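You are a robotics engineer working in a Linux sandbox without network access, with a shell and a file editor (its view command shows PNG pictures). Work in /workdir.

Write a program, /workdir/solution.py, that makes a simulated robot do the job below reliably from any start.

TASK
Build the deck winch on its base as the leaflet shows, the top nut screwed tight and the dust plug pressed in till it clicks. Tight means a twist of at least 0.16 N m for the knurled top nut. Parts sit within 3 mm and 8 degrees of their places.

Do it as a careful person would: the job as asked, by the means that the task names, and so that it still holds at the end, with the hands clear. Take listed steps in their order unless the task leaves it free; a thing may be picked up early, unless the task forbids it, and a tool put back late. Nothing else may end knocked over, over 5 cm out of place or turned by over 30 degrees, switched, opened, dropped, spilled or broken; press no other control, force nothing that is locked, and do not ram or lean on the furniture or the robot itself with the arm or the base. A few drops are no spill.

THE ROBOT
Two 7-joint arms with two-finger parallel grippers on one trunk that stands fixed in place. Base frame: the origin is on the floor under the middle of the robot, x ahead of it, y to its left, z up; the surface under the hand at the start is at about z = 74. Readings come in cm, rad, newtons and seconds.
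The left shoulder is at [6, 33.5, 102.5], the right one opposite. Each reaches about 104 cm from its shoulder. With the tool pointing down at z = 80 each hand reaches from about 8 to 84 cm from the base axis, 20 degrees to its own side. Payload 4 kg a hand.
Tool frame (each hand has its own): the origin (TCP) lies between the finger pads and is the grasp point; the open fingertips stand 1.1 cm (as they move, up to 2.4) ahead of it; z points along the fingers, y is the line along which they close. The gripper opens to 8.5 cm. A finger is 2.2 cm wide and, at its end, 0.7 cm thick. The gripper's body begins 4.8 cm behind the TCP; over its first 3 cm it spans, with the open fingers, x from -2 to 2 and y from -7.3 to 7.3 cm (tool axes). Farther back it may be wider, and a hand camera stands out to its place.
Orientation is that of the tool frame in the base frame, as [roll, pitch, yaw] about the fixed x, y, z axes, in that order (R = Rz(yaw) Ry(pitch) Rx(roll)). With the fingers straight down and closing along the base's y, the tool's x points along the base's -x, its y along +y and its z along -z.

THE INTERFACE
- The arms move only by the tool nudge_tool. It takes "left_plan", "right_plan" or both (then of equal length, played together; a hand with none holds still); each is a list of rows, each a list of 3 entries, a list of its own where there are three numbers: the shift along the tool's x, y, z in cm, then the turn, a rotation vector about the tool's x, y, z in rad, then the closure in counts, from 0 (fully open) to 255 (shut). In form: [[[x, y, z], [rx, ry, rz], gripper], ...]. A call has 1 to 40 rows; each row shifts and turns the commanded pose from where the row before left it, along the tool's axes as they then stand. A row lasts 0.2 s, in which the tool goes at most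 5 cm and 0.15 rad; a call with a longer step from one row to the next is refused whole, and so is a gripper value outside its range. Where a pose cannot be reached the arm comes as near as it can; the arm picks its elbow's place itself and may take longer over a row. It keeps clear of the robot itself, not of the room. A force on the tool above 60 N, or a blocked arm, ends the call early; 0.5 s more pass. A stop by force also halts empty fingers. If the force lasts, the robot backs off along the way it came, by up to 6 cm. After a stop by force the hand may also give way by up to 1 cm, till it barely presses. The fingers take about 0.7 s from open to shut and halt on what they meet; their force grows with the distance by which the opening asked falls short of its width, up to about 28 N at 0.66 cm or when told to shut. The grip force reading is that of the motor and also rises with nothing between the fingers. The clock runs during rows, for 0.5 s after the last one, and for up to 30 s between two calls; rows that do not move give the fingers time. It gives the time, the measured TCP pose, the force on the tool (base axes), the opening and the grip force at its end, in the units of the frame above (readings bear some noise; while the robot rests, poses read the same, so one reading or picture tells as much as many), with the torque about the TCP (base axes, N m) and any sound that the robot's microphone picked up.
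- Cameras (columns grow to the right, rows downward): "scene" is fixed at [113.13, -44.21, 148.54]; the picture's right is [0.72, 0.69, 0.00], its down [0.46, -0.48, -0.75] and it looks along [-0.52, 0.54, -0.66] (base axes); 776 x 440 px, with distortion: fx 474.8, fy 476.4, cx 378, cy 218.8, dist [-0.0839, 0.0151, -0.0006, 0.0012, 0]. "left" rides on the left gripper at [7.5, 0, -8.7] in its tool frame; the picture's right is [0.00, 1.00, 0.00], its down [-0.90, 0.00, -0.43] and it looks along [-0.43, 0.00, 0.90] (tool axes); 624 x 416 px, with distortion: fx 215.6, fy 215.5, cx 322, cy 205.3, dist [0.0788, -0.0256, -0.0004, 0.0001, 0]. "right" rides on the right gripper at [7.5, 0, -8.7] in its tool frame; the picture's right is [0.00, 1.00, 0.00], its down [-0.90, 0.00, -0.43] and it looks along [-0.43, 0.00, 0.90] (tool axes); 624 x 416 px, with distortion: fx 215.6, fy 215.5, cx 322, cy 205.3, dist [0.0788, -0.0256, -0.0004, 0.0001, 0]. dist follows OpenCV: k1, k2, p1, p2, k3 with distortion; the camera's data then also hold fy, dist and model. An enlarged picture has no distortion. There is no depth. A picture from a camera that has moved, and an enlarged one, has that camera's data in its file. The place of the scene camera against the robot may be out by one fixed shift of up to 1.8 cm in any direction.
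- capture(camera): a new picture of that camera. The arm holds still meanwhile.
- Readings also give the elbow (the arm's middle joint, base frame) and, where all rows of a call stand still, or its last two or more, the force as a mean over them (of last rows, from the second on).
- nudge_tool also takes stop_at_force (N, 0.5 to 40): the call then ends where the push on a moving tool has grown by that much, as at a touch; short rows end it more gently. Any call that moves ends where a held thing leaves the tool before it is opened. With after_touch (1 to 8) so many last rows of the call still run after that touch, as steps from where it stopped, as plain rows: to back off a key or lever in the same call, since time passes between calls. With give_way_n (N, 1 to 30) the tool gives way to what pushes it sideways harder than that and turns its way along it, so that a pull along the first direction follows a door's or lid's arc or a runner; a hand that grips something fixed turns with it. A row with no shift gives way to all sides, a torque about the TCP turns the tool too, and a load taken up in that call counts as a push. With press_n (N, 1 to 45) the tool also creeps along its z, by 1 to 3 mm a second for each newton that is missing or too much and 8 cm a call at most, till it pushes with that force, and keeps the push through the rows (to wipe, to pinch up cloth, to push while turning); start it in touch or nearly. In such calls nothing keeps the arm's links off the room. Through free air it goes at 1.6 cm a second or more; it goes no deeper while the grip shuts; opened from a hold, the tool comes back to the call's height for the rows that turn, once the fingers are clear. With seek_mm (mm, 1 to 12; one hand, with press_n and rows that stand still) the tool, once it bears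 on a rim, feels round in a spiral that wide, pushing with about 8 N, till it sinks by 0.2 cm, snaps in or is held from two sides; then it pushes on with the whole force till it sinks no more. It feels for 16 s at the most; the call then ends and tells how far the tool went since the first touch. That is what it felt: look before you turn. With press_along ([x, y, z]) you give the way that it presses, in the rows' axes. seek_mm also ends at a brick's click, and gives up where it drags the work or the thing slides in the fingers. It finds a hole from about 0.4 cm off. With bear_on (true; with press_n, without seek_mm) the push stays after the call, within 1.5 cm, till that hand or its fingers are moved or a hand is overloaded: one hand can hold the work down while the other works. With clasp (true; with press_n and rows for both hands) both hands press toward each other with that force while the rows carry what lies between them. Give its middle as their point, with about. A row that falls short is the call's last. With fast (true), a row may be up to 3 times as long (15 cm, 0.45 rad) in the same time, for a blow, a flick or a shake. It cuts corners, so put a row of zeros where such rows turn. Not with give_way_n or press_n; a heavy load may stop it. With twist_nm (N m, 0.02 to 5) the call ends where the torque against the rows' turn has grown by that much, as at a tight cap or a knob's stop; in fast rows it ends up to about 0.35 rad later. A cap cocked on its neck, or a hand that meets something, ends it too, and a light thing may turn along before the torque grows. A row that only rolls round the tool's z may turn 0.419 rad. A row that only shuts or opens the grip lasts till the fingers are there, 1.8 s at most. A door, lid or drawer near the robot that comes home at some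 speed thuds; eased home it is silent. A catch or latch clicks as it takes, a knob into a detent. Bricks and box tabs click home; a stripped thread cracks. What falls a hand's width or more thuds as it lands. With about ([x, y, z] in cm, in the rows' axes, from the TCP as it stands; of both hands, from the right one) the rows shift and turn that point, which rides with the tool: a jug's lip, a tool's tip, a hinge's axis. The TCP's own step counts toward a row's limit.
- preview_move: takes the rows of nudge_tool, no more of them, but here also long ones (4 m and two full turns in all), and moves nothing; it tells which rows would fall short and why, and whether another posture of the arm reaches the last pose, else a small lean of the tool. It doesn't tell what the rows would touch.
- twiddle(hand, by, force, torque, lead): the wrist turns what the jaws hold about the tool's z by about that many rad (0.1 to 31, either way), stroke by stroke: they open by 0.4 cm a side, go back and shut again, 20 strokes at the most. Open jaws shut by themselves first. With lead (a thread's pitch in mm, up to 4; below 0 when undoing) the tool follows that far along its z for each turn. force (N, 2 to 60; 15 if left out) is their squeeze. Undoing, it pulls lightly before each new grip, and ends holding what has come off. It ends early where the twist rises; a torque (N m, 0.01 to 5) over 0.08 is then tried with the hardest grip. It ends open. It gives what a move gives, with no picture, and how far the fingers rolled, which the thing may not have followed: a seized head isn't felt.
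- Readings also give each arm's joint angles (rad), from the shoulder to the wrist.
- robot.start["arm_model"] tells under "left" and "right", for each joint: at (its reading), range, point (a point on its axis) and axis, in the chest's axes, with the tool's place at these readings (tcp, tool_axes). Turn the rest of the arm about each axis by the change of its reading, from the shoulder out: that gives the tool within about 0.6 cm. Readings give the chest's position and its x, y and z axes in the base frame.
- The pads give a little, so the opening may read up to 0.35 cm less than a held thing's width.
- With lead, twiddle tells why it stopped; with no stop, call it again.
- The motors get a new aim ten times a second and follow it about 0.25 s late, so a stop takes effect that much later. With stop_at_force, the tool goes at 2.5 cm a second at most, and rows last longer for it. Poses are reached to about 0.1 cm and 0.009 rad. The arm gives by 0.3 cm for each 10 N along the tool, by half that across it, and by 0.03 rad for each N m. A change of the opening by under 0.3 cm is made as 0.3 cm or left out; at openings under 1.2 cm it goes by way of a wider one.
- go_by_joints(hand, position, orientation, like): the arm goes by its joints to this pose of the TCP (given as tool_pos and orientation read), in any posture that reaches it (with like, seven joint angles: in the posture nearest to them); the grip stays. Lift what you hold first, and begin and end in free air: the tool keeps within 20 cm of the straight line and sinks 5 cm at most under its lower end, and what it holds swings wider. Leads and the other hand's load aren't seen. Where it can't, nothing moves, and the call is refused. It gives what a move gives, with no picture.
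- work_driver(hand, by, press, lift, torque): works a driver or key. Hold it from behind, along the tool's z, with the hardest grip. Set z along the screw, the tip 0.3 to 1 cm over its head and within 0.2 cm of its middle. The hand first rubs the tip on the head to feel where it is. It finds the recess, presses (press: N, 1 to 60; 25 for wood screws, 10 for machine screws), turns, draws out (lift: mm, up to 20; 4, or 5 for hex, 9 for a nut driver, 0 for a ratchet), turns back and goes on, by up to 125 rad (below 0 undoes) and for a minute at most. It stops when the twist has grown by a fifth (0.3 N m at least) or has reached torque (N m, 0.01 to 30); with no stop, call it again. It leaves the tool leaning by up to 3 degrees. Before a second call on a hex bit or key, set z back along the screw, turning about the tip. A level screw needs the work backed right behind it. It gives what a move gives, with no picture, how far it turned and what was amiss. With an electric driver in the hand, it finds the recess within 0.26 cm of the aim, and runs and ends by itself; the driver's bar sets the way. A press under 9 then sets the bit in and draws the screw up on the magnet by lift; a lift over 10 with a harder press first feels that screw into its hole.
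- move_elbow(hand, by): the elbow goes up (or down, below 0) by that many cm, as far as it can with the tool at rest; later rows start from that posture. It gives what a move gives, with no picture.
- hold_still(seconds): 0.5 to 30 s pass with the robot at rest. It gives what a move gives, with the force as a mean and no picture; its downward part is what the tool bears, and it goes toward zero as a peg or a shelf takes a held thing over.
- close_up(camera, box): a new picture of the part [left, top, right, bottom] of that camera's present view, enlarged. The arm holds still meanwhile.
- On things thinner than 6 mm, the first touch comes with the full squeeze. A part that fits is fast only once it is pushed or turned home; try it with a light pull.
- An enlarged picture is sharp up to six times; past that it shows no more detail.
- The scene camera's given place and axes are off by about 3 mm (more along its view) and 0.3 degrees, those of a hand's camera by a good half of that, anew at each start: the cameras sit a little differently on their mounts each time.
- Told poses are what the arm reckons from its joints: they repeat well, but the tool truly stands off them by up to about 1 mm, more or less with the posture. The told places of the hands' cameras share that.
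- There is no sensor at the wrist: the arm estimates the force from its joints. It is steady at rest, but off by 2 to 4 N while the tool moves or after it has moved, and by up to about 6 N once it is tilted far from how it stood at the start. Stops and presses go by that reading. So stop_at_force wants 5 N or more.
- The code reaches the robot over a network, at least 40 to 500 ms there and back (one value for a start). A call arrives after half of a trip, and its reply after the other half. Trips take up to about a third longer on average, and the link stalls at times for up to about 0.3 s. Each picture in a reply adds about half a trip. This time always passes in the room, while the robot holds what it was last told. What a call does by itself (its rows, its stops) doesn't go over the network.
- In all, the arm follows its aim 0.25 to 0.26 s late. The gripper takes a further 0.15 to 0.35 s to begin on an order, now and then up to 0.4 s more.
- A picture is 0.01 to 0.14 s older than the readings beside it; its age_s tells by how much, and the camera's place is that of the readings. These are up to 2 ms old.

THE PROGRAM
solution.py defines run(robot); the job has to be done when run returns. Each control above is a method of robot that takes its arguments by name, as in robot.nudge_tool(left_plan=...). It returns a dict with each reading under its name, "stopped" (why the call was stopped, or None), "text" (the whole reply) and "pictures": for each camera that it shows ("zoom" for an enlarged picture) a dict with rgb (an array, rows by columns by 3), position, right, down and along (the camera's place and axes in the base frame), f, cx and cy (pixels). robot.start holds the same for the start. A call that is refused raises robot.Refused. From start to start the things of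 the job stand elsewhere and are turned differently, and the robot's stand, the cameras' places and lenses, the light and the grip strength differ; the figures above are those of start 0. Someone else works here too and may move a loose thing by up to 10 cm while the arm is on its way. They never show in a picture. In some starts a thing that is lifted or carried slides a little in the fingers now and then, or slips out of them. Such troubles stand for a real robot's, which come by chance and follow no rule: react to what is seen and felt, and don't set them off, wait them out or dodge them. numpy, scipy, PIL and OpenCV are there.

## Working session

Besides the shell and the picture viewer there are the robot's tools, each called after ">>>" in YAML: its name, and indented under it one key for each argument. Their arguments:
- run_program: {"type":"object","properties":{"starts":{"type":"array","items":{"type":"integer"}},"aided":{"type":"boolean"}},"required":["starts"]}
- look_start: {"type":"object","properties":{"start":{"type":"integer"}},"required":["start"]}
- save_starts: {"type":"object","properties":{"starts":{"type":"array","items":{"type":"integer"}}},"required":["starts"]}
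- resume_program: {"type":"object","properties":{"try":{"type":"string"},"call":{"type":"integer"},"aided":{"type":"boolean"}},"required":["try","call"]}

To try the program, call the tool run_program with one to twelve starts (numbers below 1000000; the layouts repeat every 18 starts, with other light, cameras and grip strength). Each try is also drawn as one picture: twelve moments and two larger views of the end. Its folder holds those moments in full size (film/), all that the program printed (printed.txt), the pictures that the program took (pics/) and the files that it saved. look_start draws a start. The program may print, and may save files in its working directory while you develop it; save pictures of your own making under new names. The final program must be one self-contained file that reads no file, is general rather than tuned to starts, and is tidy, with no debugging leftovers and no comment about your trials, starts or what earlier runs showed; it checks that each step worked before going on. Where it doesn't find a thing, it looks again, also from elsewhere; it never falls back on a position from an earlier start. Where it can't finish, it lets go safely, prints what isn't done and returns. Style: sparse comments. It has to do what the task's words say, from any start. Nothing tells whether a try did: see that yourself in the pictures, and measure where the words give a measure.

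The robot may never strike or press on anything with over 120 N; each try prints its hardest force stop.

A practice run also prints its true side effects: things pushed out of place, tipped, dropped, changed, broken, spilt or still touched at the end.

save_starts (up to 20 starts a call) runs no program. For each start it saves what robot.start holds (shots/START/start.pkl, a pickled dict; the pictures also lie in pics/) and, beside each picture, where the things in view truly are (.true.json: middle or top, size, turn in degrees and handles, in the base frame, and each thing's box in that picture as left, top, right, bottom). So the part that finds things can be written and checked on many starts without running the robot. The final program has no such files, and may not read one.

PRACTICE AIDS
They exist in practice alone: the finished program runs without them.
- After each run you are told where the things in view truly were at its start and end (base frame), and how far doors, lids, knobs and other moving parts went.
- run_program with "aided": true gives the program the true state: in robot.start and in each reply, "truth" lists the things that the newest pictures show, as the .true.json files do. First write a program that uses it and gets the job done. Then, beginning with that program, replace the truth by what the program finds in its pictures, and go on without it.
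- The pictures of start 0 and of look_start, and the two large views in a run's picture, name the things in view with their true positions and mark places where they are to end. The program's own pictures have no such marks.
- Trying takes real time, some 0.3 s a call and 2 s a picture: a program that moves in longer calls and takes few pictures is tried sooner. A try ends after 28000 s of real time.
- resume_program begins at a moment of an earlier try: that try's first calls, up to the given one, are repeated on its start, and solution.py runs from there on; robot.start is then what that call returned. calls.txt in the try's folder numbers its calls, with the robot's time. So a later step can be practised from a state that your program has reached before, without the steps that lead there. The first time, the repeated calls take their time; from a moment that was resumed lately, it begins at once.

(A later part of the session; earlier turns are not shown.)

```bash
cd /workdir && cat dev/p3_survey.py
```

```text
# ---------------------------------------------------------------- finding things

CELL = 0.2


class Raster:
    """A level grid over the bench; rows run along x, columns along y."""

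    def __init__(self, low, high):
        self.low = np.array(low, float)
        self.shape = tuple(int(n) for n in np.ceil((np.array(high) - self.low) / CELL))
        self.xy = self.low + CELL * np.moveaxis(np.indices(self.shape), 0, 2)

    def index(self, points):
        i, j = (np.clip((points[..., k] - self.low[k]) / CELL + 0.5, 0, self.shape[k] - 1).astype(int) for k in (0, 1))
        return i * self.shape[1] + j

    def warp(self, view, image, z):
        axes = np.stack([EY * CELL, EX * CELL, np.r_[self.low, z] - view.camera.o], 1)
        return cv2.warpPerspective(image, view.K @ view.camera.R.T @ axes, self.shape[::-1],
                                   flags=cv2.INTER_LINEAR | cv2.WARP_INVERSE_MAP)

    def share(self, views, colour, z):
        """For each cell at height z, how much of what sees it sees that colour; -1 where nothing does."""
        hits, looks = np.zeros((2,) + self.shape, np.float32)
        for view in views:
            along = view.camera.R[:, 2]
            depth = self.xy @ along[:2] + z * along[2] - view.camera.o @ along
            weight = ((depth > 3) * np.minimum(view.K[0, 0] / np.maximum(depth, 3), 20) ** 2).astype(np.float32)
            hits += weight * self.warp(view, view.mask(colour), z)
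            looks += weight * self.warp(view, view.mask("free"), z)
        return np.where(looks > 4, hits / np.maximum(looks, 4), -1)

    def peaks(self, score, floor, apart):
        score = score.copy()
        while score.max() > floor:
            i, j = np.unravel_index(score.argmax(), score.shape)
            yield self.xy[i, j], float(score[i, j])
            cv2.circle(score, (int(j), int(i)), int(apart / CELL), floor, -1)


def disc(radius):
    return cv2.getStructuringElement(cv2.MORPH_ELLIPSE, (2 * round(radius / CELL) + 1,) * 2)


def ring_mean(share, inner, outer):
    """The mean of a share over a ring about each cell, and how much of that ring was seen."""
    n = int(outer / CELL) + 1
    r = np.hypot(*np.mgrid[-n:n + 1, -n:n + 1]) * CELL
    kernel = (np.clip((outer - r) / CELL + 0.5, 0, 1) * np.clip((r - inner) / CELL + 0.5 + (inner == 0), 0, 1))
    kernel = (kernel / kernel.sum()).astype(np.float32)
    total, seen = (cv2.filter2D(m.astype(np.float32), -1, kernel, borderType=cv2.BORDER_CONSTANT)
                   for m in (np.maximum(share, 0), share >= 0))
    return total / np.maximum(seen, 0.4)


def sharpest(views, point, n):
    seeing = [v for v in views if v.sees(np.array([point]))[0]]
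    return sorted(seeing, key=lambda v: -v.scale(point))[:n]


def find_leaflet(views, raster, level):
    """Its foot is a straight white edge on the bench, with bare bench before it and at both its ends."""
    white, bench = (cv2.resize(np.maximum(raster.share(views, c, level + 0.3), 0), None, fx=0.25, fy=0.25,
                               interpolation=cv2.INTER_AREA) for c in ("white", "bench"))
    i, j = np.mgrid[-32:33, -32:33] * 4 * CELL
    best = 0.0, None
    for yaw in np.arange(0, 360, 3) * DEG:
        x, y = i * math.cos(yaw) + j * math.sin(yaw), abs(j * math.cos(yaw) - i * math.sin(yaw))
        inside, front = (x < 0) & (x > -2.4) & (y < SHEET_HALF), (x > 0) & (x < 2.4) & (y < SHEET_HALF)
        ends = (abs(x) < 2) & (y > SHEET_HALF) & (y < SHEET_HALF + 2.5)
        score = sum(cv2.filter2D(m, -1, (w * k / k.sum()).astype(np.float32), borderType=cv2.BORDER_CONSTANT)
                    for m, k, w in ((white, inside, 0.6), (bench, front, 0.3), (bench, ends, 0.1)))
        if score.max() > best[0]:
            cell = np.array(np.unravel_index(score.argmax(), score.shape))
            best = float(score.max()), Frame(np.r_[raster.low + (4 * cell + 1.5) * CELL, level], rot(EZ * yaw))
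    if best[0] < 0.65:
        return None
    wide = [v for v in views if v.K[0, 0] < 300]
    frame = fit(wide, SHEET, best[1], FLAT + [(ZERO, EZ * 0.05)], 1.5)[0]
    return frame


def find_base(views, raster, level):
    share = raster.share(views, "brass", level + DISC)
    score = ring_mean(share, 0, 5.3) - ring_mean(share, 5.8, 8)
    for xy, _ in raster.peaks(score, 0.4, 6):
        near = sharpest(views, np.r_[xy, level + DISC], 6)
        tries = [fit(near[:2], BASE, Frame(np.r_[xy, level], rot(EZ * yaw)), FLAT + SPIN, 0.8)
                 for yaw in np.arange(0, 180, 6) * DEG]
        frame = max(tries, key=lambda t: t[1])[0]
        frame, support = fit(near, BASE, frame, FLAT + SPIN + shifts(EZ), 0.3)
        if support > 0.3:
            return frame
    return None


def standing_parts(views, raster, part, level, allowed):
    """Places where the pictures look like that part standing at a level, as (support, thing)."""
    z, inner, outer = part.spot
    share = raster.share(views, part.colour, level + z)
    edge = part.radius if part is DRUM else max(r for r, h in part.outline if h > z - 0.3)
    score = ring_mean(share, inner, outer) - ring_mean(share, edge + 0.25, edge + 0.9)
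    found = []
    for xy, _ in itertools.islice(raster.peaks(score * allowed, 0.4, part.radius + 0.4), 20):
        frame = Frame(np.r_[xy, level])
        frame, support = fit(sharpest(views, frame.o + EZ * z, 4), part, frame, FLAT, 0.5 + 0.1 * part.radius)
        found.append((support, Thing(part, frame)))
    return found


def other_things(views, raster, level, known):
    """Heights of all else: the most that fits the silhouettes, and flat tops for the small blocks."""
    solid, heights = ~known, np.zeros(raster.shape, np.float32)
    steps = (0.1, 0.5, 1, 1.5, 2, 3, 4, 6, 8)
    for low, high in zip(steps, steps[1:]):
        solid = solid & (raster.share(views, "bench", level + low) < 0.12)
        heights[solid] = high
    n, labels, stats, _ = cv2.connectedComponentsWithStats((heights > 0).astype(np.uint8))
    area = stats[:, cv2.CC_STAT_AREA] * CELL ** 2
    heights[area[labels] < 0.3] = 0
    for i in np.flatnonzero((area > 10) & (area < 80)):
        middle, size, turn = cv2.minAreaRect(cv2.findNonZero((labels == i).astype(np.uint8)))
        if stats[i, cv2.CC_STAT_AREA] < 0.8 * size[0] * size[1]:
            continue
        corners = cv2.boxPoints(((0, 0), np.add(size, 1), turn))[:, ::-1] * CELL
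        top = Wires([line(np.r_[a, 0], np.r_[b, 0], 20) for a, b in zip(corners, np.roll(corners, 1, 0))])
        foot = np.r_[raster.low + CELL * np.array(middle[::-1]), level]
        near, tops = sharpest(views, foot, 6), np.arange(0.8, 4.1, 0.2)
        support = [fit(near, top, Frame(foot + EZ * z), FLAT, 0.1)[1] for z in tops]
        if max(support) > 0.4:
            outline = np.round(cv2.boxPoints((middle, size, turn))).astype(np.int32)
            cv2.fillConvexPoly(heights, outline, tops[np.argmax(support)] + 0.15)
    return heights


class Thing:
    """A part in a place; it is `sure` once it has been made out from several sides."""

    def __init__(self, part, frame, sure=False):
        self.part, self.frame, self.sure = part, frame, sure

    def middle(self):
        return self.frame([0, 0, self.part.height / 2])

    def points(self):
        return self.frame(self.part.cloud)


def lowest(points, cell):
    """The lowest of the points in each upright column of a width."""
    order = np.argsort(points[:, 2])
    return points[order[np.unique((np.round(points[:, :2] / cell) * cell)[order], axis=0, return_index=True)[1]]]


def rough_places(views, raster, grounds, part, point, allowed):
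    """Tries a part in every attitude, let down on the ground about a point; gives the best matches first."""
    blur, centre, found = max(0.12, 0.08 * part.size), EZ * part.height / 2, []
    every = (slice(None, None, int(blur / CELL) + 1),) * 2
    cells = raster.xy[every][allowed[every]]
    fields = [view.nearness(blur * view.scale(point)) for view in views]
    for lean in np.arange(0, 91 if part.two_way else 181, 15) * DEG:
        for heading in np.linspace(0, 2 * math.pi, max(1, round(24 * math.sin(lean))), endpoint=False):
            R = leaning(heading, lean)
            skin = lowest((part.cloud - centre) @ R.T, 3 * blur)
            under = raster.index(cells[:, None] + skin[:, :2])
            middles = np.concatenate([np.c_[cells, (ground.take(under) - skin[:, 2]).max(1)] for ground in grounds])
            score = np.zeros(len(middles))
            for view, field in zip(views, fields):
                points, tangents = part.edges((view.camera.o - point) @ R + centre)
                some = np.linspace(0, len(points) - 1, 60).astype(int)
                points, tangents = (points[some] - centre) @ R.T, tangents[some] @ R.T
                du, dv = (view.pixels(point + points + 0.01 * tangents) - view.pixels(point + points)).T
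                rows, to_picture = view.valid.shape[0], np.float32(view.K @ view.camera.R.T)
                u, v, w = (np.float32((middles - view.camera.o) @ axis)[:, None] + np.float32(points @ axis)
                           for axis in to_picture)
                layer = np.float32(np.round(np.arctan2(dv, du) * BINS / math.pi) % BINS)
                score += cv2.remap(field, u / w, np.clip(v / w, 0, rows - 1) + rows * layer, cv2.INTER_NEAREST).mean(1)
            for _ in range(3):
                best = middles[score.argmax()]
                found.append((score.max(), Thing(part, Frame(best - R @ centre, R), True)))
                score[np.linalg.norm(middles - best, axis=1) < 1] = -9
    kept = []
    for _, thing in sorted(found, key=lambda pair: -pair[0]):
        if len(kept) < 30 and all(norm(thing.middle() - t.middle()) > 4 * blur
                                  or abs(thing.frame.R[:, 2] @ t.frame.R[:, 2]) < 0.92 for t in kept):
            kept.append(thing)
    return kept


def refine(views, thing, others):
    """Fits a thing's place and tilt; gives the share of its edges that is met."""
    for rough in (0.12, 0.06):
        frame = thing.frame
        moves = FLAT + shifts(EZ) + turns(frame, thing.middle(), *frame.R.T[:2])
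        thing.frame, support = fit(views, Group(frame, [thing], others), frame, moves, 0.2, 20.0, rough=rough)
    return support


def colour_share(views, thing, others):
    """How much of a thing's face has its colour."""
    points, shares = thing.points()[::max(1, len(thing.part.cloud) // 300)], [np.zeros(20)]
    for view in views:
        seen = view.sees(points)
        for other in [thing] + others:
            local = other.frame.inverse()
            seen &= ~other.part.hides(local(points), local(view.camera.o))
        shares.append(view.read(view.mask(thing.part.colour), view.pixels(points))[seen])
    return float(np.concatenate(shares).mean())


class Bench:
    """What stands where. `others` are the heights of all that has no model, `fixed` the same as first seen."""

    def __init__(self):
        self.raster = Raster((20, -66), (106, 66))
        self.level = 74.0
        self.base = self.leaflet = self.others = self.fixed = self.top = None
        self.loose, self.fitted, self.misses = [], [], []

    def within(self, frame):
        return np.moveaxis((self.raster.xy - frame.o[:2]) @ frame.R[:2, :2], 2, 0)

    def built(self):
        return [Thing(BASE, self.base)] + self.fitted

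    def missed(self, thing):
        """The hand's poses in the failed attempts on a thing."""
        return [pose for old, pose in self.misses if old.part is thing.part and norm(old.middle() - thing.middle()) < 1]

    def read(self, views):
        raster = self.raster
        self.leaflet = find_leaflet(views, raster, self.level) or self.leaflet
        self.base = self.base or find_base(views, raster, self.level)
        if self.base is None or self.leaflet is None:
            raise Trouble("the base or the leaflet is not to be seen")
        for view in views:
            view.blank(self.leaflet(SHEET_BULK))
        floor = np.maximum(raster.share(views, "bench", self.level + 0.1), 0)
        green = cv2.findNonZero(cv2.erode(np.uint8(floor > 0.8), np.ones((11, 11))))
        x, y = self.within(self.leaflet)
        self.top = cv2.fillConvexPoly(np.zeros(raster.shape, np.uint8), cv2.convexHull(green), 1) > 0
        self.top &= (x > 0) | (x < -SHEET_DEPTH) | (abs(y) > SHEET_HALF)
        plate = abs(self.within(self.base)).max(0)
        self.loose = []
        for part, count in COUNTS.items():
            count -= sum(thing.part is part for thing in self.fitted)
            allowed = self.top & (plate > 7) & (ring_mean(floor, part.radius + 0.3, part.radius + 1.5) > 0.3)
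            levels = [] if not count else [0, STAND] if part is WASHER else [0]
            found = [(support - 0.15 * len(self.missed(thing)), thing) for z in levels
                     for support, thing in standing_parts(views, raster, part, self.level + z, allowed)]
            for support, thing in sorted(found, key=lambda pair: -pair[0]):
                apart = all(norm((thing.frame.o - t.frame.o)[:2]) > max(part.radius, t.part.radius) + 0.2
                            for t in self.loose)
                if count and apart and support > 0.3:
                    self.loose.append(thing)
                    count -= 1
        known = (plate < 7.4) | ((x < 1.5) & (x > -SHEET_DEPTH) & (abs(y) < SHEET_HALF + 2))
        for thing in self.loose:
            if thing.frame.o[2] < self.level + STAND / 2:
                known |= np.hypot(*self.within(thing.frame)) < thing.part.radius + 0.35
        self.others = other_things(views, raster, self.level, known)
        if self.fixed is None:
            self.fixed = self.others.copy()

    def blobs(self, where):
        """The middles of the patches on the bench that might be a part."""
        _, _, stats, middles = cv2.connectedComponentsWithStats(np.uint8(where & self.top))
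        return [np.r_[self.raster.low + CELL * middle[::-1], self.level + 1]
                for area, middle in zip(stats[:, cv2.CC_STAT_AREA] * CELL ** 2, middles) if 0.3 < area < 130]

    def hiding_places(self, seat, near):
        """Where to look for a part that went astray near a point, the likeliest first."""
        def ordered(points):
            return sorted(points, key=lambda point: norm((point - near)[:2]))

        new = self.blobs(self.others > cv2.dilate(self.fixed, disc(0.6)) * 1.5)
        corners = [self.base([6 * x, 6 * y, PLATE]) for x, y in SIGNS]
        around = [np.r_[near[:2], self.level + 1] + rot(EZ * yaw) @ EX * 10 for yaw in YAWS[::4]]
        return (ordered(new + [self.base(EZ * DISC)])[:5] + [seat.middle()]
                + ordered(corners + self.blobs(self.others > 0))[:12] + ordered(around))

    def identify(self, views, seat, point):
        """The best match for a part in close pictures of a point, be it on its seat, as (likeness, thing)."""
        part, built = seat.part, self.built()
        for view in views:
            view.mute(Group(self.base, built + self.loose), self.base)
        grounds = [self.heights(self.fixed), self.heights(0 * self.fixed)]
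        allowed = self.top & (np.hypot(*self.within(Frame(point))) < 9)
        things = rough_places(views, self.raster, grounds, part, point, allowed) if allowed.sum() > 100 else []
        things += [Thing(part, seat.frame, True)] * (norm(seat.middle() - point) < 6)
        found = [(0.0, None)]
        for thing in things:
            support = refine(views, thing, built)
            if all(norm(thing.middle() - other.middle()) > 0.5 for other in self.loose + self.fitted):
                likeness = support * (0.4 + 0.6 * min(colour_share(views, thing, built) / 0.7, 1))
                found.append((likeness - 0.05 * len(self.missed(thing)), thing))
        return max(found, key=lambda pair: pair[0])

    def adopt(self, thing):
        """Takes a thing among the loose ones, and its shape out of the heights."""
        points, cover = thing.points(), np.zeros(self.raster.shape, np.uint8)
        cover.flat[self.raster.index(points)] = 1
        close, near = (cv2.dilate(cover, disc(gap)) > 0 for gap in (0.4, 1.2))
        self.fixed[close] = np.minimum(self.fixed[close], max(points[:, 2].min() - self.level, 0))
        self.others[near] = self.fixed[near]
        self.loose.append(thing)

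    def heights(self, others, without=None, post=True):
        heights = others + np.float32(self.level)
        heights[abs(self.within(self.base)).max(0) < 7.05] = self.level + PLATE
        x, y = self.within(self.leaflet)
        roof = np.minimum((0.3 - x) / SHEET_RUN, (x + SHEET_DEPTH + 1) / (SHEET_DEPTH - SHEET_RUN))
        np.maximum(heights, self.level + np.minimum(roof, 1) * SHEET_TOP * (abs(y) < SHEET_HALF + 0.3), out=heights)
        points = np.concatenate([self.base(BASE.cloud[post | (BASE.cloud[:, 2] <= COLLAR)])]
                                + [thing.points() for thing in self.loose + self.fitted if thing is not without])
        np.maximum.at(heights.reshape(-1), self.raster.index(points), points[:, 2])
        return heights

    def room(self, without=None, post=True):
        return Room(self, self.heights(self.others, without, post))


class Room:
    """The heights on the bench, widened by each of several gaps."""
    GAPS = (0.2, 0.4, 0.8, 1.4)

    def __init__(self, bench, heights):
        self.raster, self.level, self.leaflet = bench.raster, bench.level, bench.leaflet
        self.heights = np.stack([cv2.dilate(heights, disc(gap)).reshape(-1) for gap in self.GAPS])

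    def clearance(self, points):
        """For each gap, how far sets of points stand over all that is near them."""
        return (points[..., 2].astype(np.float32) - self.heights.take(self.raster.index(points), 1)).min(-1)

    def off_leaflet(self, points):
        x, y, z = self.leaflet.inverse()(points).T
        back = SHEET_DEPTH - SHEET_RUN
        faces = [(x * SHEET_TOP + z * SHEET_RUN) / math.hypot(SHEET_TOP, SHEET_RUN), z - SHEET_TOP,
                 (z * back - (x + SHEET_DEPTH) * SHEET_TOP) / math.hypot(SHEET_TOP, back)]
        return np.hypot(np.maximum(np.max(faces, 0), 0), np.maximum(abs(y) - SHEET_HALF, 0)).min()
```

```bash
cd /workdir && cat dev/p4_plan.py dev/p5_arm.py
```

```text
# ---------------------------------------------------------------- planning

SLACK = 1.0
TRAVEL, LOW = 8.0, 2.0
STRETCH = 71.8
PLUMB = 4 * DEG
YAWS = np.arange(0, 360, 15) * DEG


def hand_points(boxes, pad_gap, gap):
    """Points on the faces of the hand's boxes."""
    points = []
    for i, (low, high) in enumerate(boxes):
        step = pad_gap if i < 2 else gap if i < 14 else 1.3
        grow = 0.4 * (i >= 16)
        axes = [np.linspace(a - grow, b + grow, math.ceil((b - a + 2 * grow) / step) + 1) for a, b in zip(low, high)]
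        grid = np.stack(np.meshgrid(*axes, indexing="ij"), 3)
        skin = np.ones(grid.shape[:3], bool)
        skin[1:-1, 1:-1, 1:-1] = False
        points.append(grid[skin])
    return np.concatenate(points)


@functools.lru_cache(None)
def underside(width, tilt):
    """The lowest points of a tilted hand about its TCP, as it shuts on or lets go of that width."""
    boxes, shut = hand_boxes(width + SLACK), hand_boxes(width)
    boxes[:14, 1, 2], boxes[8:14] = shut[:14, 1, 2], shut[8:14]
    points = hand_points(boxes, 0.4, 0.7) @ attitude(0, tilt).T
    return lowest(points, np.where(points[:, 2:] < 3, 0.2, 0.7))


class Grip:
    """A way to hold a part: the tool's tilt and the TCP's offset from the foot while the part stands upright."""

    def __init__(self, part, tilt, offset, cost=0.0):
        self.part, self.tilt, self.offset, self.cost = part, tilt, np.array(offset, float), cost

    def pose(self, foot, yaw, lean=0.0):
        return np.r_[foot + leaning(yaw, lean) @ self.offset, yaw, self.tilt + lean]

    def held(self):
        """The part's frame in the tool's."""
        return Frame(self.offset, attitude(0, self.tilt)).inverse()


@functools.lru_cache(None)
def grips(part):
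    """From above, the part's axis crosses the pads' front edge `aside` from its middle, at the height `end`.

    The grips from the side and from below serve to turn a fallen part.
    """
    found, (low, high), tip = [], part.band, tip_ahead(part.width)
    for tilt in np.array([-60, -48, -36, -24, -12, 0, 12, 24, 33, 41, 48, 60]) * DEG:
        for aside, up in itertools.product((-0.7, -0.35, 0, 0.35, 0.7), (0, 0.2, 0.4, 0.55, 0.7, 1)):
            end, z = part.pad_end + up, np.linspace(low, high, 20)
            x = aside + (z - end) * math.sin(tilt)
            met = (z >= end - 1e-6) & (abs(x) < 0.95)
            corner = end + aside * math.sin(tilt) - 1.1 * abs(math.sin(tilt))
            if met.mean() > 0.3 and corner > -0.4:
                cost = 4 * (1 - met.mean()) + 1.5 * abs(x[met].mean()) + up
                found.append(Grip(part, tilt, EZ * end - attitude(0, tilt) @ [aside, 0, tip], cost))
    for tilt in np.array([-135, -120, -105, -90, -75, 75, 90, 105, 120, 135]) * DEG:
        for aside, depth in itertools.product((-0.8, -0.4, 0, 0.4, 0.8), (0.2, 0.3, 0.5, 0.9)):
            offset = EZ * (low + high) / 2 - attitude(0, tilt) @ [aside, 0, tip - depth]
            found.append(Grip(part, tilt, offset, 4 + 2 * abs(aside) - 3 * depth))
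    return found


def stances(thing):
    """A thing's place as (foot, yaws of the jaws, lean, cost), in each way that it can be read."""
    part, foot, axis, found = thing.part, thing.frame.o, thing.frame.R[:, 2], []
    ends = [(foot, axis), (foot + axis * part.height, -axis)]
    for foot, axis in [end for end in ends if end[1][2] > -0.5] if part.two_way else ends[:1]:
        if abs(axis[2]) > math.cos(PLUMB):
            found += [(foot, YAWS, lean, 0) for lean in ([0] if axis[2] > 0 else [-math.pi, math.pi])]
            continue
        for off, back in itertools.product((-50, -25, -8, 0, 8, 25, 50, 90), (0, 180)):
            yaw = math.atan2(axis[1], axis[0]) + (off + back) * DEG
            x, y, z = rot(-EZ * yaw) @ axis
            if abs(y) < 0.18:
                centred = foot + rot(EZ * yaw) @ EY * y * np.mean(part.band)
                found.append((centred, np.array([yaw]), math.atan2(x, z), 25 * abs(y)))
    return found


def free_poses(room, grip, places):
    """The poses of a grip at a place in which the hand touches nothing else, and what each costs."""
    poses, costs = np.zeros((0, 5)), np.zeros(0)
    for foot, yaws, lean, cost in places:
        tilt = grip.tilt + lean
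        if abs(tilt) > 65 * DEG:
            continue
        offset = rot(EY * lean) @ grip.offset
        x, y, z = np.r_[[offset], underside(grip.part.width, round(tilt, 2)) + offset].T
        c, s = np.cos(yaws)[:, None], np.sin(yaws)[:, None]
        points = np.stack([c * x - s * y, s * x + c * y, 0 * c + z], 2) + foot
        gaps = (room.clearance(points[:, 1:]) > np.array([[0.06], [0.12], [0.16], [0.16]])).sum(0)
        poses = np.r_[poses, np.c_[points[:, 0], yaws, 0 * yaws + tilt][gaps > 0]]
        costs = np.r_[costs, np.array([0, 3.0, 1.0, 0.3, 0])[gaps[gaps > 0]] + tilt ** 2 + cost]
    return poses, costs


class Chain:
    """An arm's kinematics."""

    def __init__(self, start, name):
        model = start["arm_model"][name]
        self.chest = Frame(start["chest position"], np.array(start["chest axes"], float).T)
        self.at, self.points = np.array(model["at"], float), np.array(model["point"], float)
        self.axes = np.array([np.array(a) / norm(a) for a in model["axis"]])
        self.tool = Frame(model["tcp"], np.array(model["tool_axes"], float).T)
        self.low, self.high = np.array(model["range"], float).T
        self.shoulder, self.hand = self.chest(self.points[1]), norm(self.points[5] - self.tool.o)
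        self.spin = -np.sign(self.axes[6] @ self.tool.R[:, 2])

    def forward(self, joints):
        R, o, points, axes = self.chest.R, self.chest.o, [], []
        for point, axis, turn in zip(self.points, self.axes, joints - self.at):
            points.append(R @ point + o)
            axes.append(R @ axis)
            R = R @ rot(axis * turn)
            o = points[-1] - R @ point
        return Frame(o, R) @ self.tool, np.array(points), np.array(axes)

    def span(self, poses):
        """The distance from shoulder to wrist that poses ask for."""
        yaw, tilt = poses[..., 3], poses[..., 4]
        back = np.stack([np.cos(yaw) * np.sin(tilt), np.sin(yaw) * np.sin(tilt), np.cos(tilt)], -1)
        return np.linalg.norm(poses[..., :3] + self.hand * back - self.shoulder, axis=-1)

    def leeway(self, joints, room):
        """How far each joint is from its ends, and the arm from the leaflet, as shares of what is wanted."""
        points = self.forward(joints)[1]
        links = np.concatenate([np.linspace(points[a], points[b], 8) for a, b in ((1, 3), (3, 5), (5, 6))])
        return np.r_[np.minimum(joints - self.low, self.high - joints) / 0.1, room.off_leaflet(links) / 7]

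    def track(self, joints, poses, room):
        """The joints after following poses; None where that leaves the arm too little leeway."""
        least = np.minimum(self.leeway(joints, room) - 0.1, 1)
        for pose in resample(poses, 3.0, 0.15, False):
            goal = tool_frame(pose)
            for _ in range(2):
                tool, points, axes = self.forward(joints)
                J = np.r_[np.cross(axes, tool.o - points).T / 100, axes.T]
                miss = np.r_[(goal.o - tool.o) / 100, rotvec(goal.R @ tool.R.T)]
                joints = joints + J.T @ np.linalg.solve(J @ J.T + 1e-6 * np.eye(6), miss)
            if (self.leeway(joints, room) < least).any():
                return None
        return joints


def resample(poses, step, turn, eased=True):
    """Poses along a path, its start left out, at most a step or a turn apart."""
    moves = np.diff(poses, axis=0)
    effort = np.maximum(np.linalg.norm(moves[:, :3], axis=1) / step, np.hypot(moves[:, 3], moves[:, 4]) / turn)
    done, n = np.r_[0, np.cumsum(effort + 1e-9)], math.ceil(effort.sum() + 1e-6) + 2 * eased
    pace = np.minimum(np.minimum(np.arange(n) + 1, n - np.arange(n)) / (3 if eased else 1), 1)
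    return np.stack([np.interp(np.cumsum(pace) / pace.sum() * done[-1], done, column) for column in poses.T], 1)


def raised(pose, by):
    return pose + [0, 0, by, 0, 0]


def bulk(width, grip=None):
    """Points of the hand and of what it holds, in the tool's frame."""
    points = hand_points(hand_boxes(width), 1.2, 1.6)
    return points if grip is None else np.r_[points, grip.held()(grip.part.cloud[::11])]


def safe_heights(room, points, poses, floor=TRAVEL):
    clouds = np.stack([tool_frame(pose)(points) for pose in poses])
    clear = np.minimum(room.clearance(clouds)[-1] - 1.0, clouds[..., 2].min(1) - room.level - floor)
    return poses[:, 2] - clear


def arch(room, points, corners, low):
    """Poses along a path at heights that clear all: without a dip, or low, so that a part cannot fall far."""
    poses = np.r_[corners[:1], resample(corners, 2.0, 0.15, False)]
    z, i = safe_heights(room, points, poses, LOW if low else TRAVEL), 0
    z[[0, -1]] = np.maximum(z[[0, -1]], corners[[0, -1], 2])
    if low:
        z = (z - 2.5 * np.maximum(abs(np.arange(len(z))[:, None] - np.arange(len(z))) - 1, 0)).max(1)
    while not low and i < len(z) - 1:
        k = i + 1 + np.argmax((z[i + 1:] - z[i]) / np.arange(1, len(z) - i))
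        z[i:k + 1], i = np.linspace(z[i], z[k], k + 1 - i), k
    poses[:, 2] = z
    return poses


def route(chain, joints, room, points, start, goal, low=False, tries=40):
    """A way up from one pose, across and down to another, as (the poses across, the joints at the goal)."""
    chance, ways = np.random.default_rng(0), []
    for attempt in range(tries):
        via = start + (goal - start) * np.clip(chance.uniform(-0.2, 1.2, 5), 0, 1)[[0, 0, 0, 3, 4]]
        via += chance.normal(size=5) * [6, 6, 0, 0, 0.25] * (attempt > tries / 4)
        poses = arch(room, points, np.array([start, via, goal] if attempt else [start, goal]), low)
        climb = poses[:, 2].max() - max(poses[0, 2], poses[-1, 2])
        if chain.span(np.r_[poses, [goal]]).max() < max(STRETCH, min(chain.span(start) + 1, STRETCH + 1.4)):
            ways.append((len(poses) + climb + low * (poses[:, 2] - start[2]).sum() / 4, attempt, poses))
        if attempt == tries - 1 or (attempt == 0 and climb < (2 if low else 7)):
            for _, _, poses in sorted(ways)[:8]:
                end = chain.track(joints, np.r_[[start], poses, [goal]], room)
                if end is not None:
                    return poses, end
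            ways = []
    return route(chain, joints, room, points, start, goal) if low else None


class Seat(Thing):
    """Where a part is to go, and how much higher it stands as it begins to enter."""

    def __init__(self, part, frame, entry=0.0):
        super().__init__(part, frame)
        self.entry = entry

    def holds(self, thing):
        upright = thing.frame.R[2, 2]
        return norm(thing.middle() - self.middle()) < 0.45 and max(upright, -upright * self.part.two_way) > 0.98


Carry = collections.namedtuple("Carry", "cost arm thing grip pick seat put")


def behind_post(bench, seat, yaws):
    """Whether the post would hide a seat beside it from the hand's camera."""
    x, y, _ = seat.frame.o - bench.base.o
    return (1 < math.hypot(x, y) < 5) & (np.cos(yaws - math.atan2(y, x)) > 0.75)


def carries(arms, bench, thing, seat):
    """Ways to take a thing to a seat, the best first."""
    found, room, here, there = [], bench.room(thing), stances(thing), stances(seat)
    # A ring's own width keeps the fingers off the post that it goes down.
    seat_room = bench.room(thing, post=False) if seat.entry and thing.part in (WASHER, BEARING, SPACER) else room
    for grip in grips(thing.part):
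        picks, pick_costs = free_poses(room, grip, here)
        puts, put_costs = free_poses(seat_room, grip, there if len(picks) else [])
        put_costs += 8 * behind_post(bench, seat, puts[:, 3])
        for pose in bench.missed(thing):
            pick_costs += 5 * (np.cos(2 * (picks[:, 3] - pose[3])) > 0.7) / (1 + 3 * abs(picks[:, 4] - pose[4]))
        for arm in arms if len(puts) else ():
            (a, a_cost), (b, b_cost) = arm.judge(picks, TRAVEL), arm.judge(puts, max(seat.entry + 1.5, 4))
            cost = ((pick_costs + a_cost + 0.15 * abs(a[:, 3] - arm.pose()[3]))[:, None] + put_costs + b_cost
                    + 0.3 * abs(a[:, 3:4] - b[:, 3]) + grip.cost + 0.3 * arm.parked)
            for i in np.argsort(cost.min(1))[:4]:
                j = cost[i].argmin()
                if cost[i, j] < 100:
                    found.append(Carry(cost[i, j], arm, thing, grip, a[i], seat, b[j]))
    return sorted(found, key=lambda carry: carry.cost)


def best_carry(arms, bench, thing, seat):
    """The best of those ways that the arm can follow."""
    failed, whole, room, width = [], bench.room(), bench.room(thing), thing.part.width
    for carry in carries(arms, bench, thing, seat):
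        arm, key = carry.arm, np.r_[carry.arm.side, carry.pick[3:], carry.put[3]]
        if len(failed) < 12 and all(norm(key - other) > 0.4 for other in failed):
            there = route(arm.chain, arm.joints(), whole, bulk(width + SLACK), arm.pose(), carry.pick)
            if there and route(arm.chain, there[1], room, bulk(width, carry.grip), carry.pick, carry.put):
                return carry
            failed.append(key)
    return None


def free_seats(arms, bench, thing, lying):
    """Bare places on the bench, those first that lie well for the arms, the thing and the base."""
    raster, part = bench.raster, thing.part
    bare = np.uint8(bench.room(thing).heights[0].reshape(raster.shape) < bench.level + 0.1)
    free = cv2.distanceTransform(bare, cv2.DIST_L2, 5) * CELL - (part.size if lying else part.radius)
    spans = np.sort([np.linalg.norm(raster.xy - arm.chain.shoulder[:2], axis=2) for arm in arms], 0)
    ways = sum(np.linalg.norm(raster.xy - point[:2], axis=2) for point in (thing.frame.o, bench.base.o))
    score = 50 + np.minimum(free, 6) - 0.06 * ways - 0.3 * abs(spans[0] - 52) - 0.1 * np.maximum(spans[-1] - 68, 0)
    for xy, _ in itertools.islice(raster.peaks(score * (free > 2.5), 1, 8), 4 if lying else 8):
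        for R in [leaning(heading, part.lying) for heading in YAWS[::6]] if lying else [np.eye(3)]:
            foot = np.r_[xy - R[:2, 2] * part.height / 2, bench.level - (part.cloud @ R[2]).min()]
            yield Seat(part, Frame(foot, R))


def first_carry(arms, bench, things, seat):
    """Straight to the seat if any of the things can go so; else to a place from which it can go on."""
    direct = [carry for carry in (best_carry(arms, bench, thing, seat) for thing in things) if carry]
    if direct:
        return min(direct, key=lambda carry: carry.cost)
    for lying, thing in itertools.product((False, True), things):
        found, place = [], thing.frame
        for stop in free_seats(arms, bench, thing, lying):
            first = best_carry(arms, bench, thing, stop)
            onward = Seat(thing.part, Frame(np.r_[stop.frame.o[:2], bench.level])) if lying else seat
            thing.frame = stop.frame
            second = first and best_carry(arms, bench, thing, onward)
            thing.frame = place
            found += [(first.cost + second.cost, first)] if second else []
            if len(found) == 3:
                break
        if found:
            return min(found, key=lambda pair: pair[0])[1]
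    return None


# ---------------------------------------------------------------- the arms

ALOFT, PARK = 106.0, (42, 47, 60, 0)


class Link:
    """The robot, with its latest readings."""

    def __init__(self, robot):
        self.robot, self.readings, self.clicked = robot, robot.start, False

    def call(self, control, **arguments):
        try:
            reply = getattr(self.robot, control)(**arguments)
        except self.robot.Refused as refusal:
            raise Trouble(f"{control} was refused: {refusal}") from refusal
        if "left_tool_pos" in reply:
            self.readings = reply
        self.clicked |= any(word in str(reply.get("heard")) for word in ("snap", "click"))
        return reply


class Arm:
    def __init__(self, link, name):
        self.link, self.name, self.side = link, name, SIDE[name]
        self.chain, self.lens = Chain(link.readings, name), link.readings["pictures"][name]
        self.mount, self.calibration = self.told_mount(self.lens), 0.0
        self.closure, self.parked, self.grip = 0, False, None
        self.turned = 0.0, self.joints()[6]
        self.mid_yaw = self.pose()[3] - self.chain.spin * self.joints()[6]

    def reading(self, key):
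        return self.link.readings[f"{self.name}_{key}"]

    def joints(self):
        return np.array(self.reading("joint angles"), float)

    def frame(self):
        roll, pitch, yaw = self.reading("orientation")
        return Frame(self.reading("tool_pos"), rot(EZ * yaw) @ rot(EY * pitch) @ rot(EX * roll))

    def pose(self):
        """The yaw counts whole turns, which the last joint tells."""
        frame, joint = self.frame(), self.joints()[6]
        guess = self.turned[0] + self.chain.spin * (joint - self.turned[1])
        self.turned = guess + wrap(math.atan2(-frame.R[0, 1], frame.R[1, 1]) - guess), joint
        return np.r_[frame.o, self.turned[0], math.atan2(frame.R[2, 0], -frame.R[2, 2])]

    def judge(self, poses, lift):
        """Poses with their yaws in this arm's range, and how awkward each is for it."""
        poses = poses.copy()
        off = wrap(poses[:, 3] - self.mid_yaw)
        poses[:, 3] = self.mid_yaw + off
        span = np.maximum(self.chain.span(poses), self.chain.span(raised(poses, lift)))
        across = -self.side * poses[:, 1]
        cost = (np.maximum(span - 66, 0) ** 2 / 20 + 3 * np.maximum(abs(off) - 2.3, 0) + np.maximum(across, 0) / 15
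                + np.maximum(42 - span, 0) / 4)
        return poses, cost + 1000 * ((span > STRETCH - 0.2) | (across > 28))

    def width(self):
        return float(self.reading("grip_width"))

    def foot(self):
        """Where the foot of the held part is."""
        pose = self.pose()
        return pose[:3] - leaning(pose[3], pose[4] - self.grip.tilt) @ self.grip.offset

    def call(self, control, **arguments):
        reply = self.link.call(control, **arguments)
        self.pose()
        if self.grip and ("left the tool" in (reply["stopped"] or "") or self.width() < self.grip.part.width - 0.6):
            raise Trouble(f"the {self.release().name} left the fingers", where=self.pose()[:3])
        return reply

    def move(self, poses, step=4.0, settle=False, touch=None):
        """Follows poses. With `touch` it ends at a push of so many newtons, and tells whether it did."""
        self.parked = False
        poses = np.r_[[self.pose()], np.reshape(poses, (-1, 5))]
        turn = 0.1 if self.grip else 0.135
        path = resample(poses, step, turn, touch is None)
        if len(path) > 37:
            halves = np.array_split(resample(poses, step, turn, False), 2)
            return self.move(halves[0], step, False, touch) or self.move(halves[1], step, settle, touch)
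        rows, frame = [], self.frame()
        for goal in map(tool_frame, path):
            change, frame = frame.inverse() @ goal, goal
            rows.append([change.o.tolist(), rotvec(change.R).tolist(), self.closure])
        rows += [[[0, 0, 0], [0, 0, 0], self.closure]] * (3 * settle)
        reply = self.call("nudge_tool", **{f"{self.name}_plan": rows}, **({"stop_at_force": touch} if touch else {}))
        if reply["stopped"] and not touch:
            raise Trouble(f"the {self.name} arm was stopped: {reply['stopped']}")
        if not reply["stopped"] and not touch and norm(self.pose()[:3] - path[-1, :3]) > 1.0:
            raise Trouble(f"the {self.name} arm fell short")
        return bool(reply["stopped"])

    def open_to(self, width):
        self.closure = int(np.clip(round((OPEN - width) / 0.0336), 0, 255))

    def jaws(self, width):
        self.open_to(width)
        self.call("nudge_tool", **{f"{self.name}_plan": [[[0, 0, 0], [0, 0, 0], self.closure]]})

    def release(self):
        part, self.grip = self.grip.part, None
        self.jaws(part.width + SLACK)
        return part

    def lift(self, by, step=1.0, **how):
        return self.move(raised(self.pose(), by), step, **how)

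    def travel(self, room, goal, opening=None):
        """Goes up and across till the hand is over a pose; empty jaws take their opening on the way."""
        points = bulk(self.width(), self.grip) if opening is None else np.r_[bulk(self.width()), bulk(opening)]
        way = route(self.chain, self.joints(), room, points, self.pose(), goal, low=self.grip is not None)
        if way is None:
            self.lift(np.clip(ALOFT - self.pose()[2], 0, 3))
            raise Trouble(f"the {self.name} arm has no free way")
        step = 2.5 if self.grip else 4.0
        if way[0][0, 2] > self.pose()[2] + 0.2:
            self.move(way[0][0], step)
        if opening is not None:
            self.open_to(opening)
        self.move(way[0], step, settle=True)

    def told_mount(self, picture):
        axes = np.stack([picture[key] for key in ("right", "down", "along")], 1)
        mount = self.frame().inverse() @ Frame(picture["position"], axes)
        return Frame(mount.o, rot(rotvec(mount.R)))

    def picture(self, point=None, half=None):
        """The whole view, or the part of it that reaches `half` above and below a point in the tool's frame."""
        if point is None:
            return self.link.call("capture", camera=self.name)["pictures"][self.name]
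        lens, (x, y, z) = self.lens, self.mount.inverse()(point)
        rows, columns = lens["rgb"].shape[:2]
        bulge = lens["f"] / z * (1 + lens["dist"][0] * (x * x + y * y) / z ** 2)
        size = np.clip(half * lens["f"] / z, rows / 12, rows / 2) * np.array([columns / rows, 1])
        middle = np.clip([lens["cx"] + bulge * x, lens["cy"] + bulge * y], size, [columns, rows] - size)
        box = [int(round(v)) for v in np.r_[middle - size, middle + size]]
        return self.link.call("close_up", camera=self.name, box=box)["pictures"]["zoom"]

    def look(self, point, half):
        tool = self.frame()
        return View(self.picture(tool.inverse()(point), half), tool @ self.mount, tool, self.width())

    def calibrate(self):
        """Finds where the camera truly sits, from the open pads in its picture."""
        picture = self.picture([0, 0, 0], 4.5)
        mount = self.told_mount(picture)
        view, pads = View(picture, mount), pad_edges(OPEN)
        frame, support = max((fit([view], pads, Frame(mount.R[:, 2] * depth), shifts(*mount.R.T), 0.5)
                              for depth in (-0.6, -0.3, 0, 0.3, 0.6)), key=lambda found: found[1])
        note("calibrate", self.name, frame.o, support)
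        if support > self.calibration:
            self.mount, self.calibration = mount.moved(-frame.o), support

    def aloft(self, x, y, yaw, tilt):
        """A pose above all that is on the bench, given for the left arm and mirrored for the right."""
        return np.array([x, y * self.side, ALOFT, yaw * DEG * self.side, tilt * DEG])

    def park(self, room=None):
        if not self.parked:
            if room is not None:
                self.travel(room, self.aloft(*PARK))
            self.move(self.aloft(*PARK))
            self.parked = True
```

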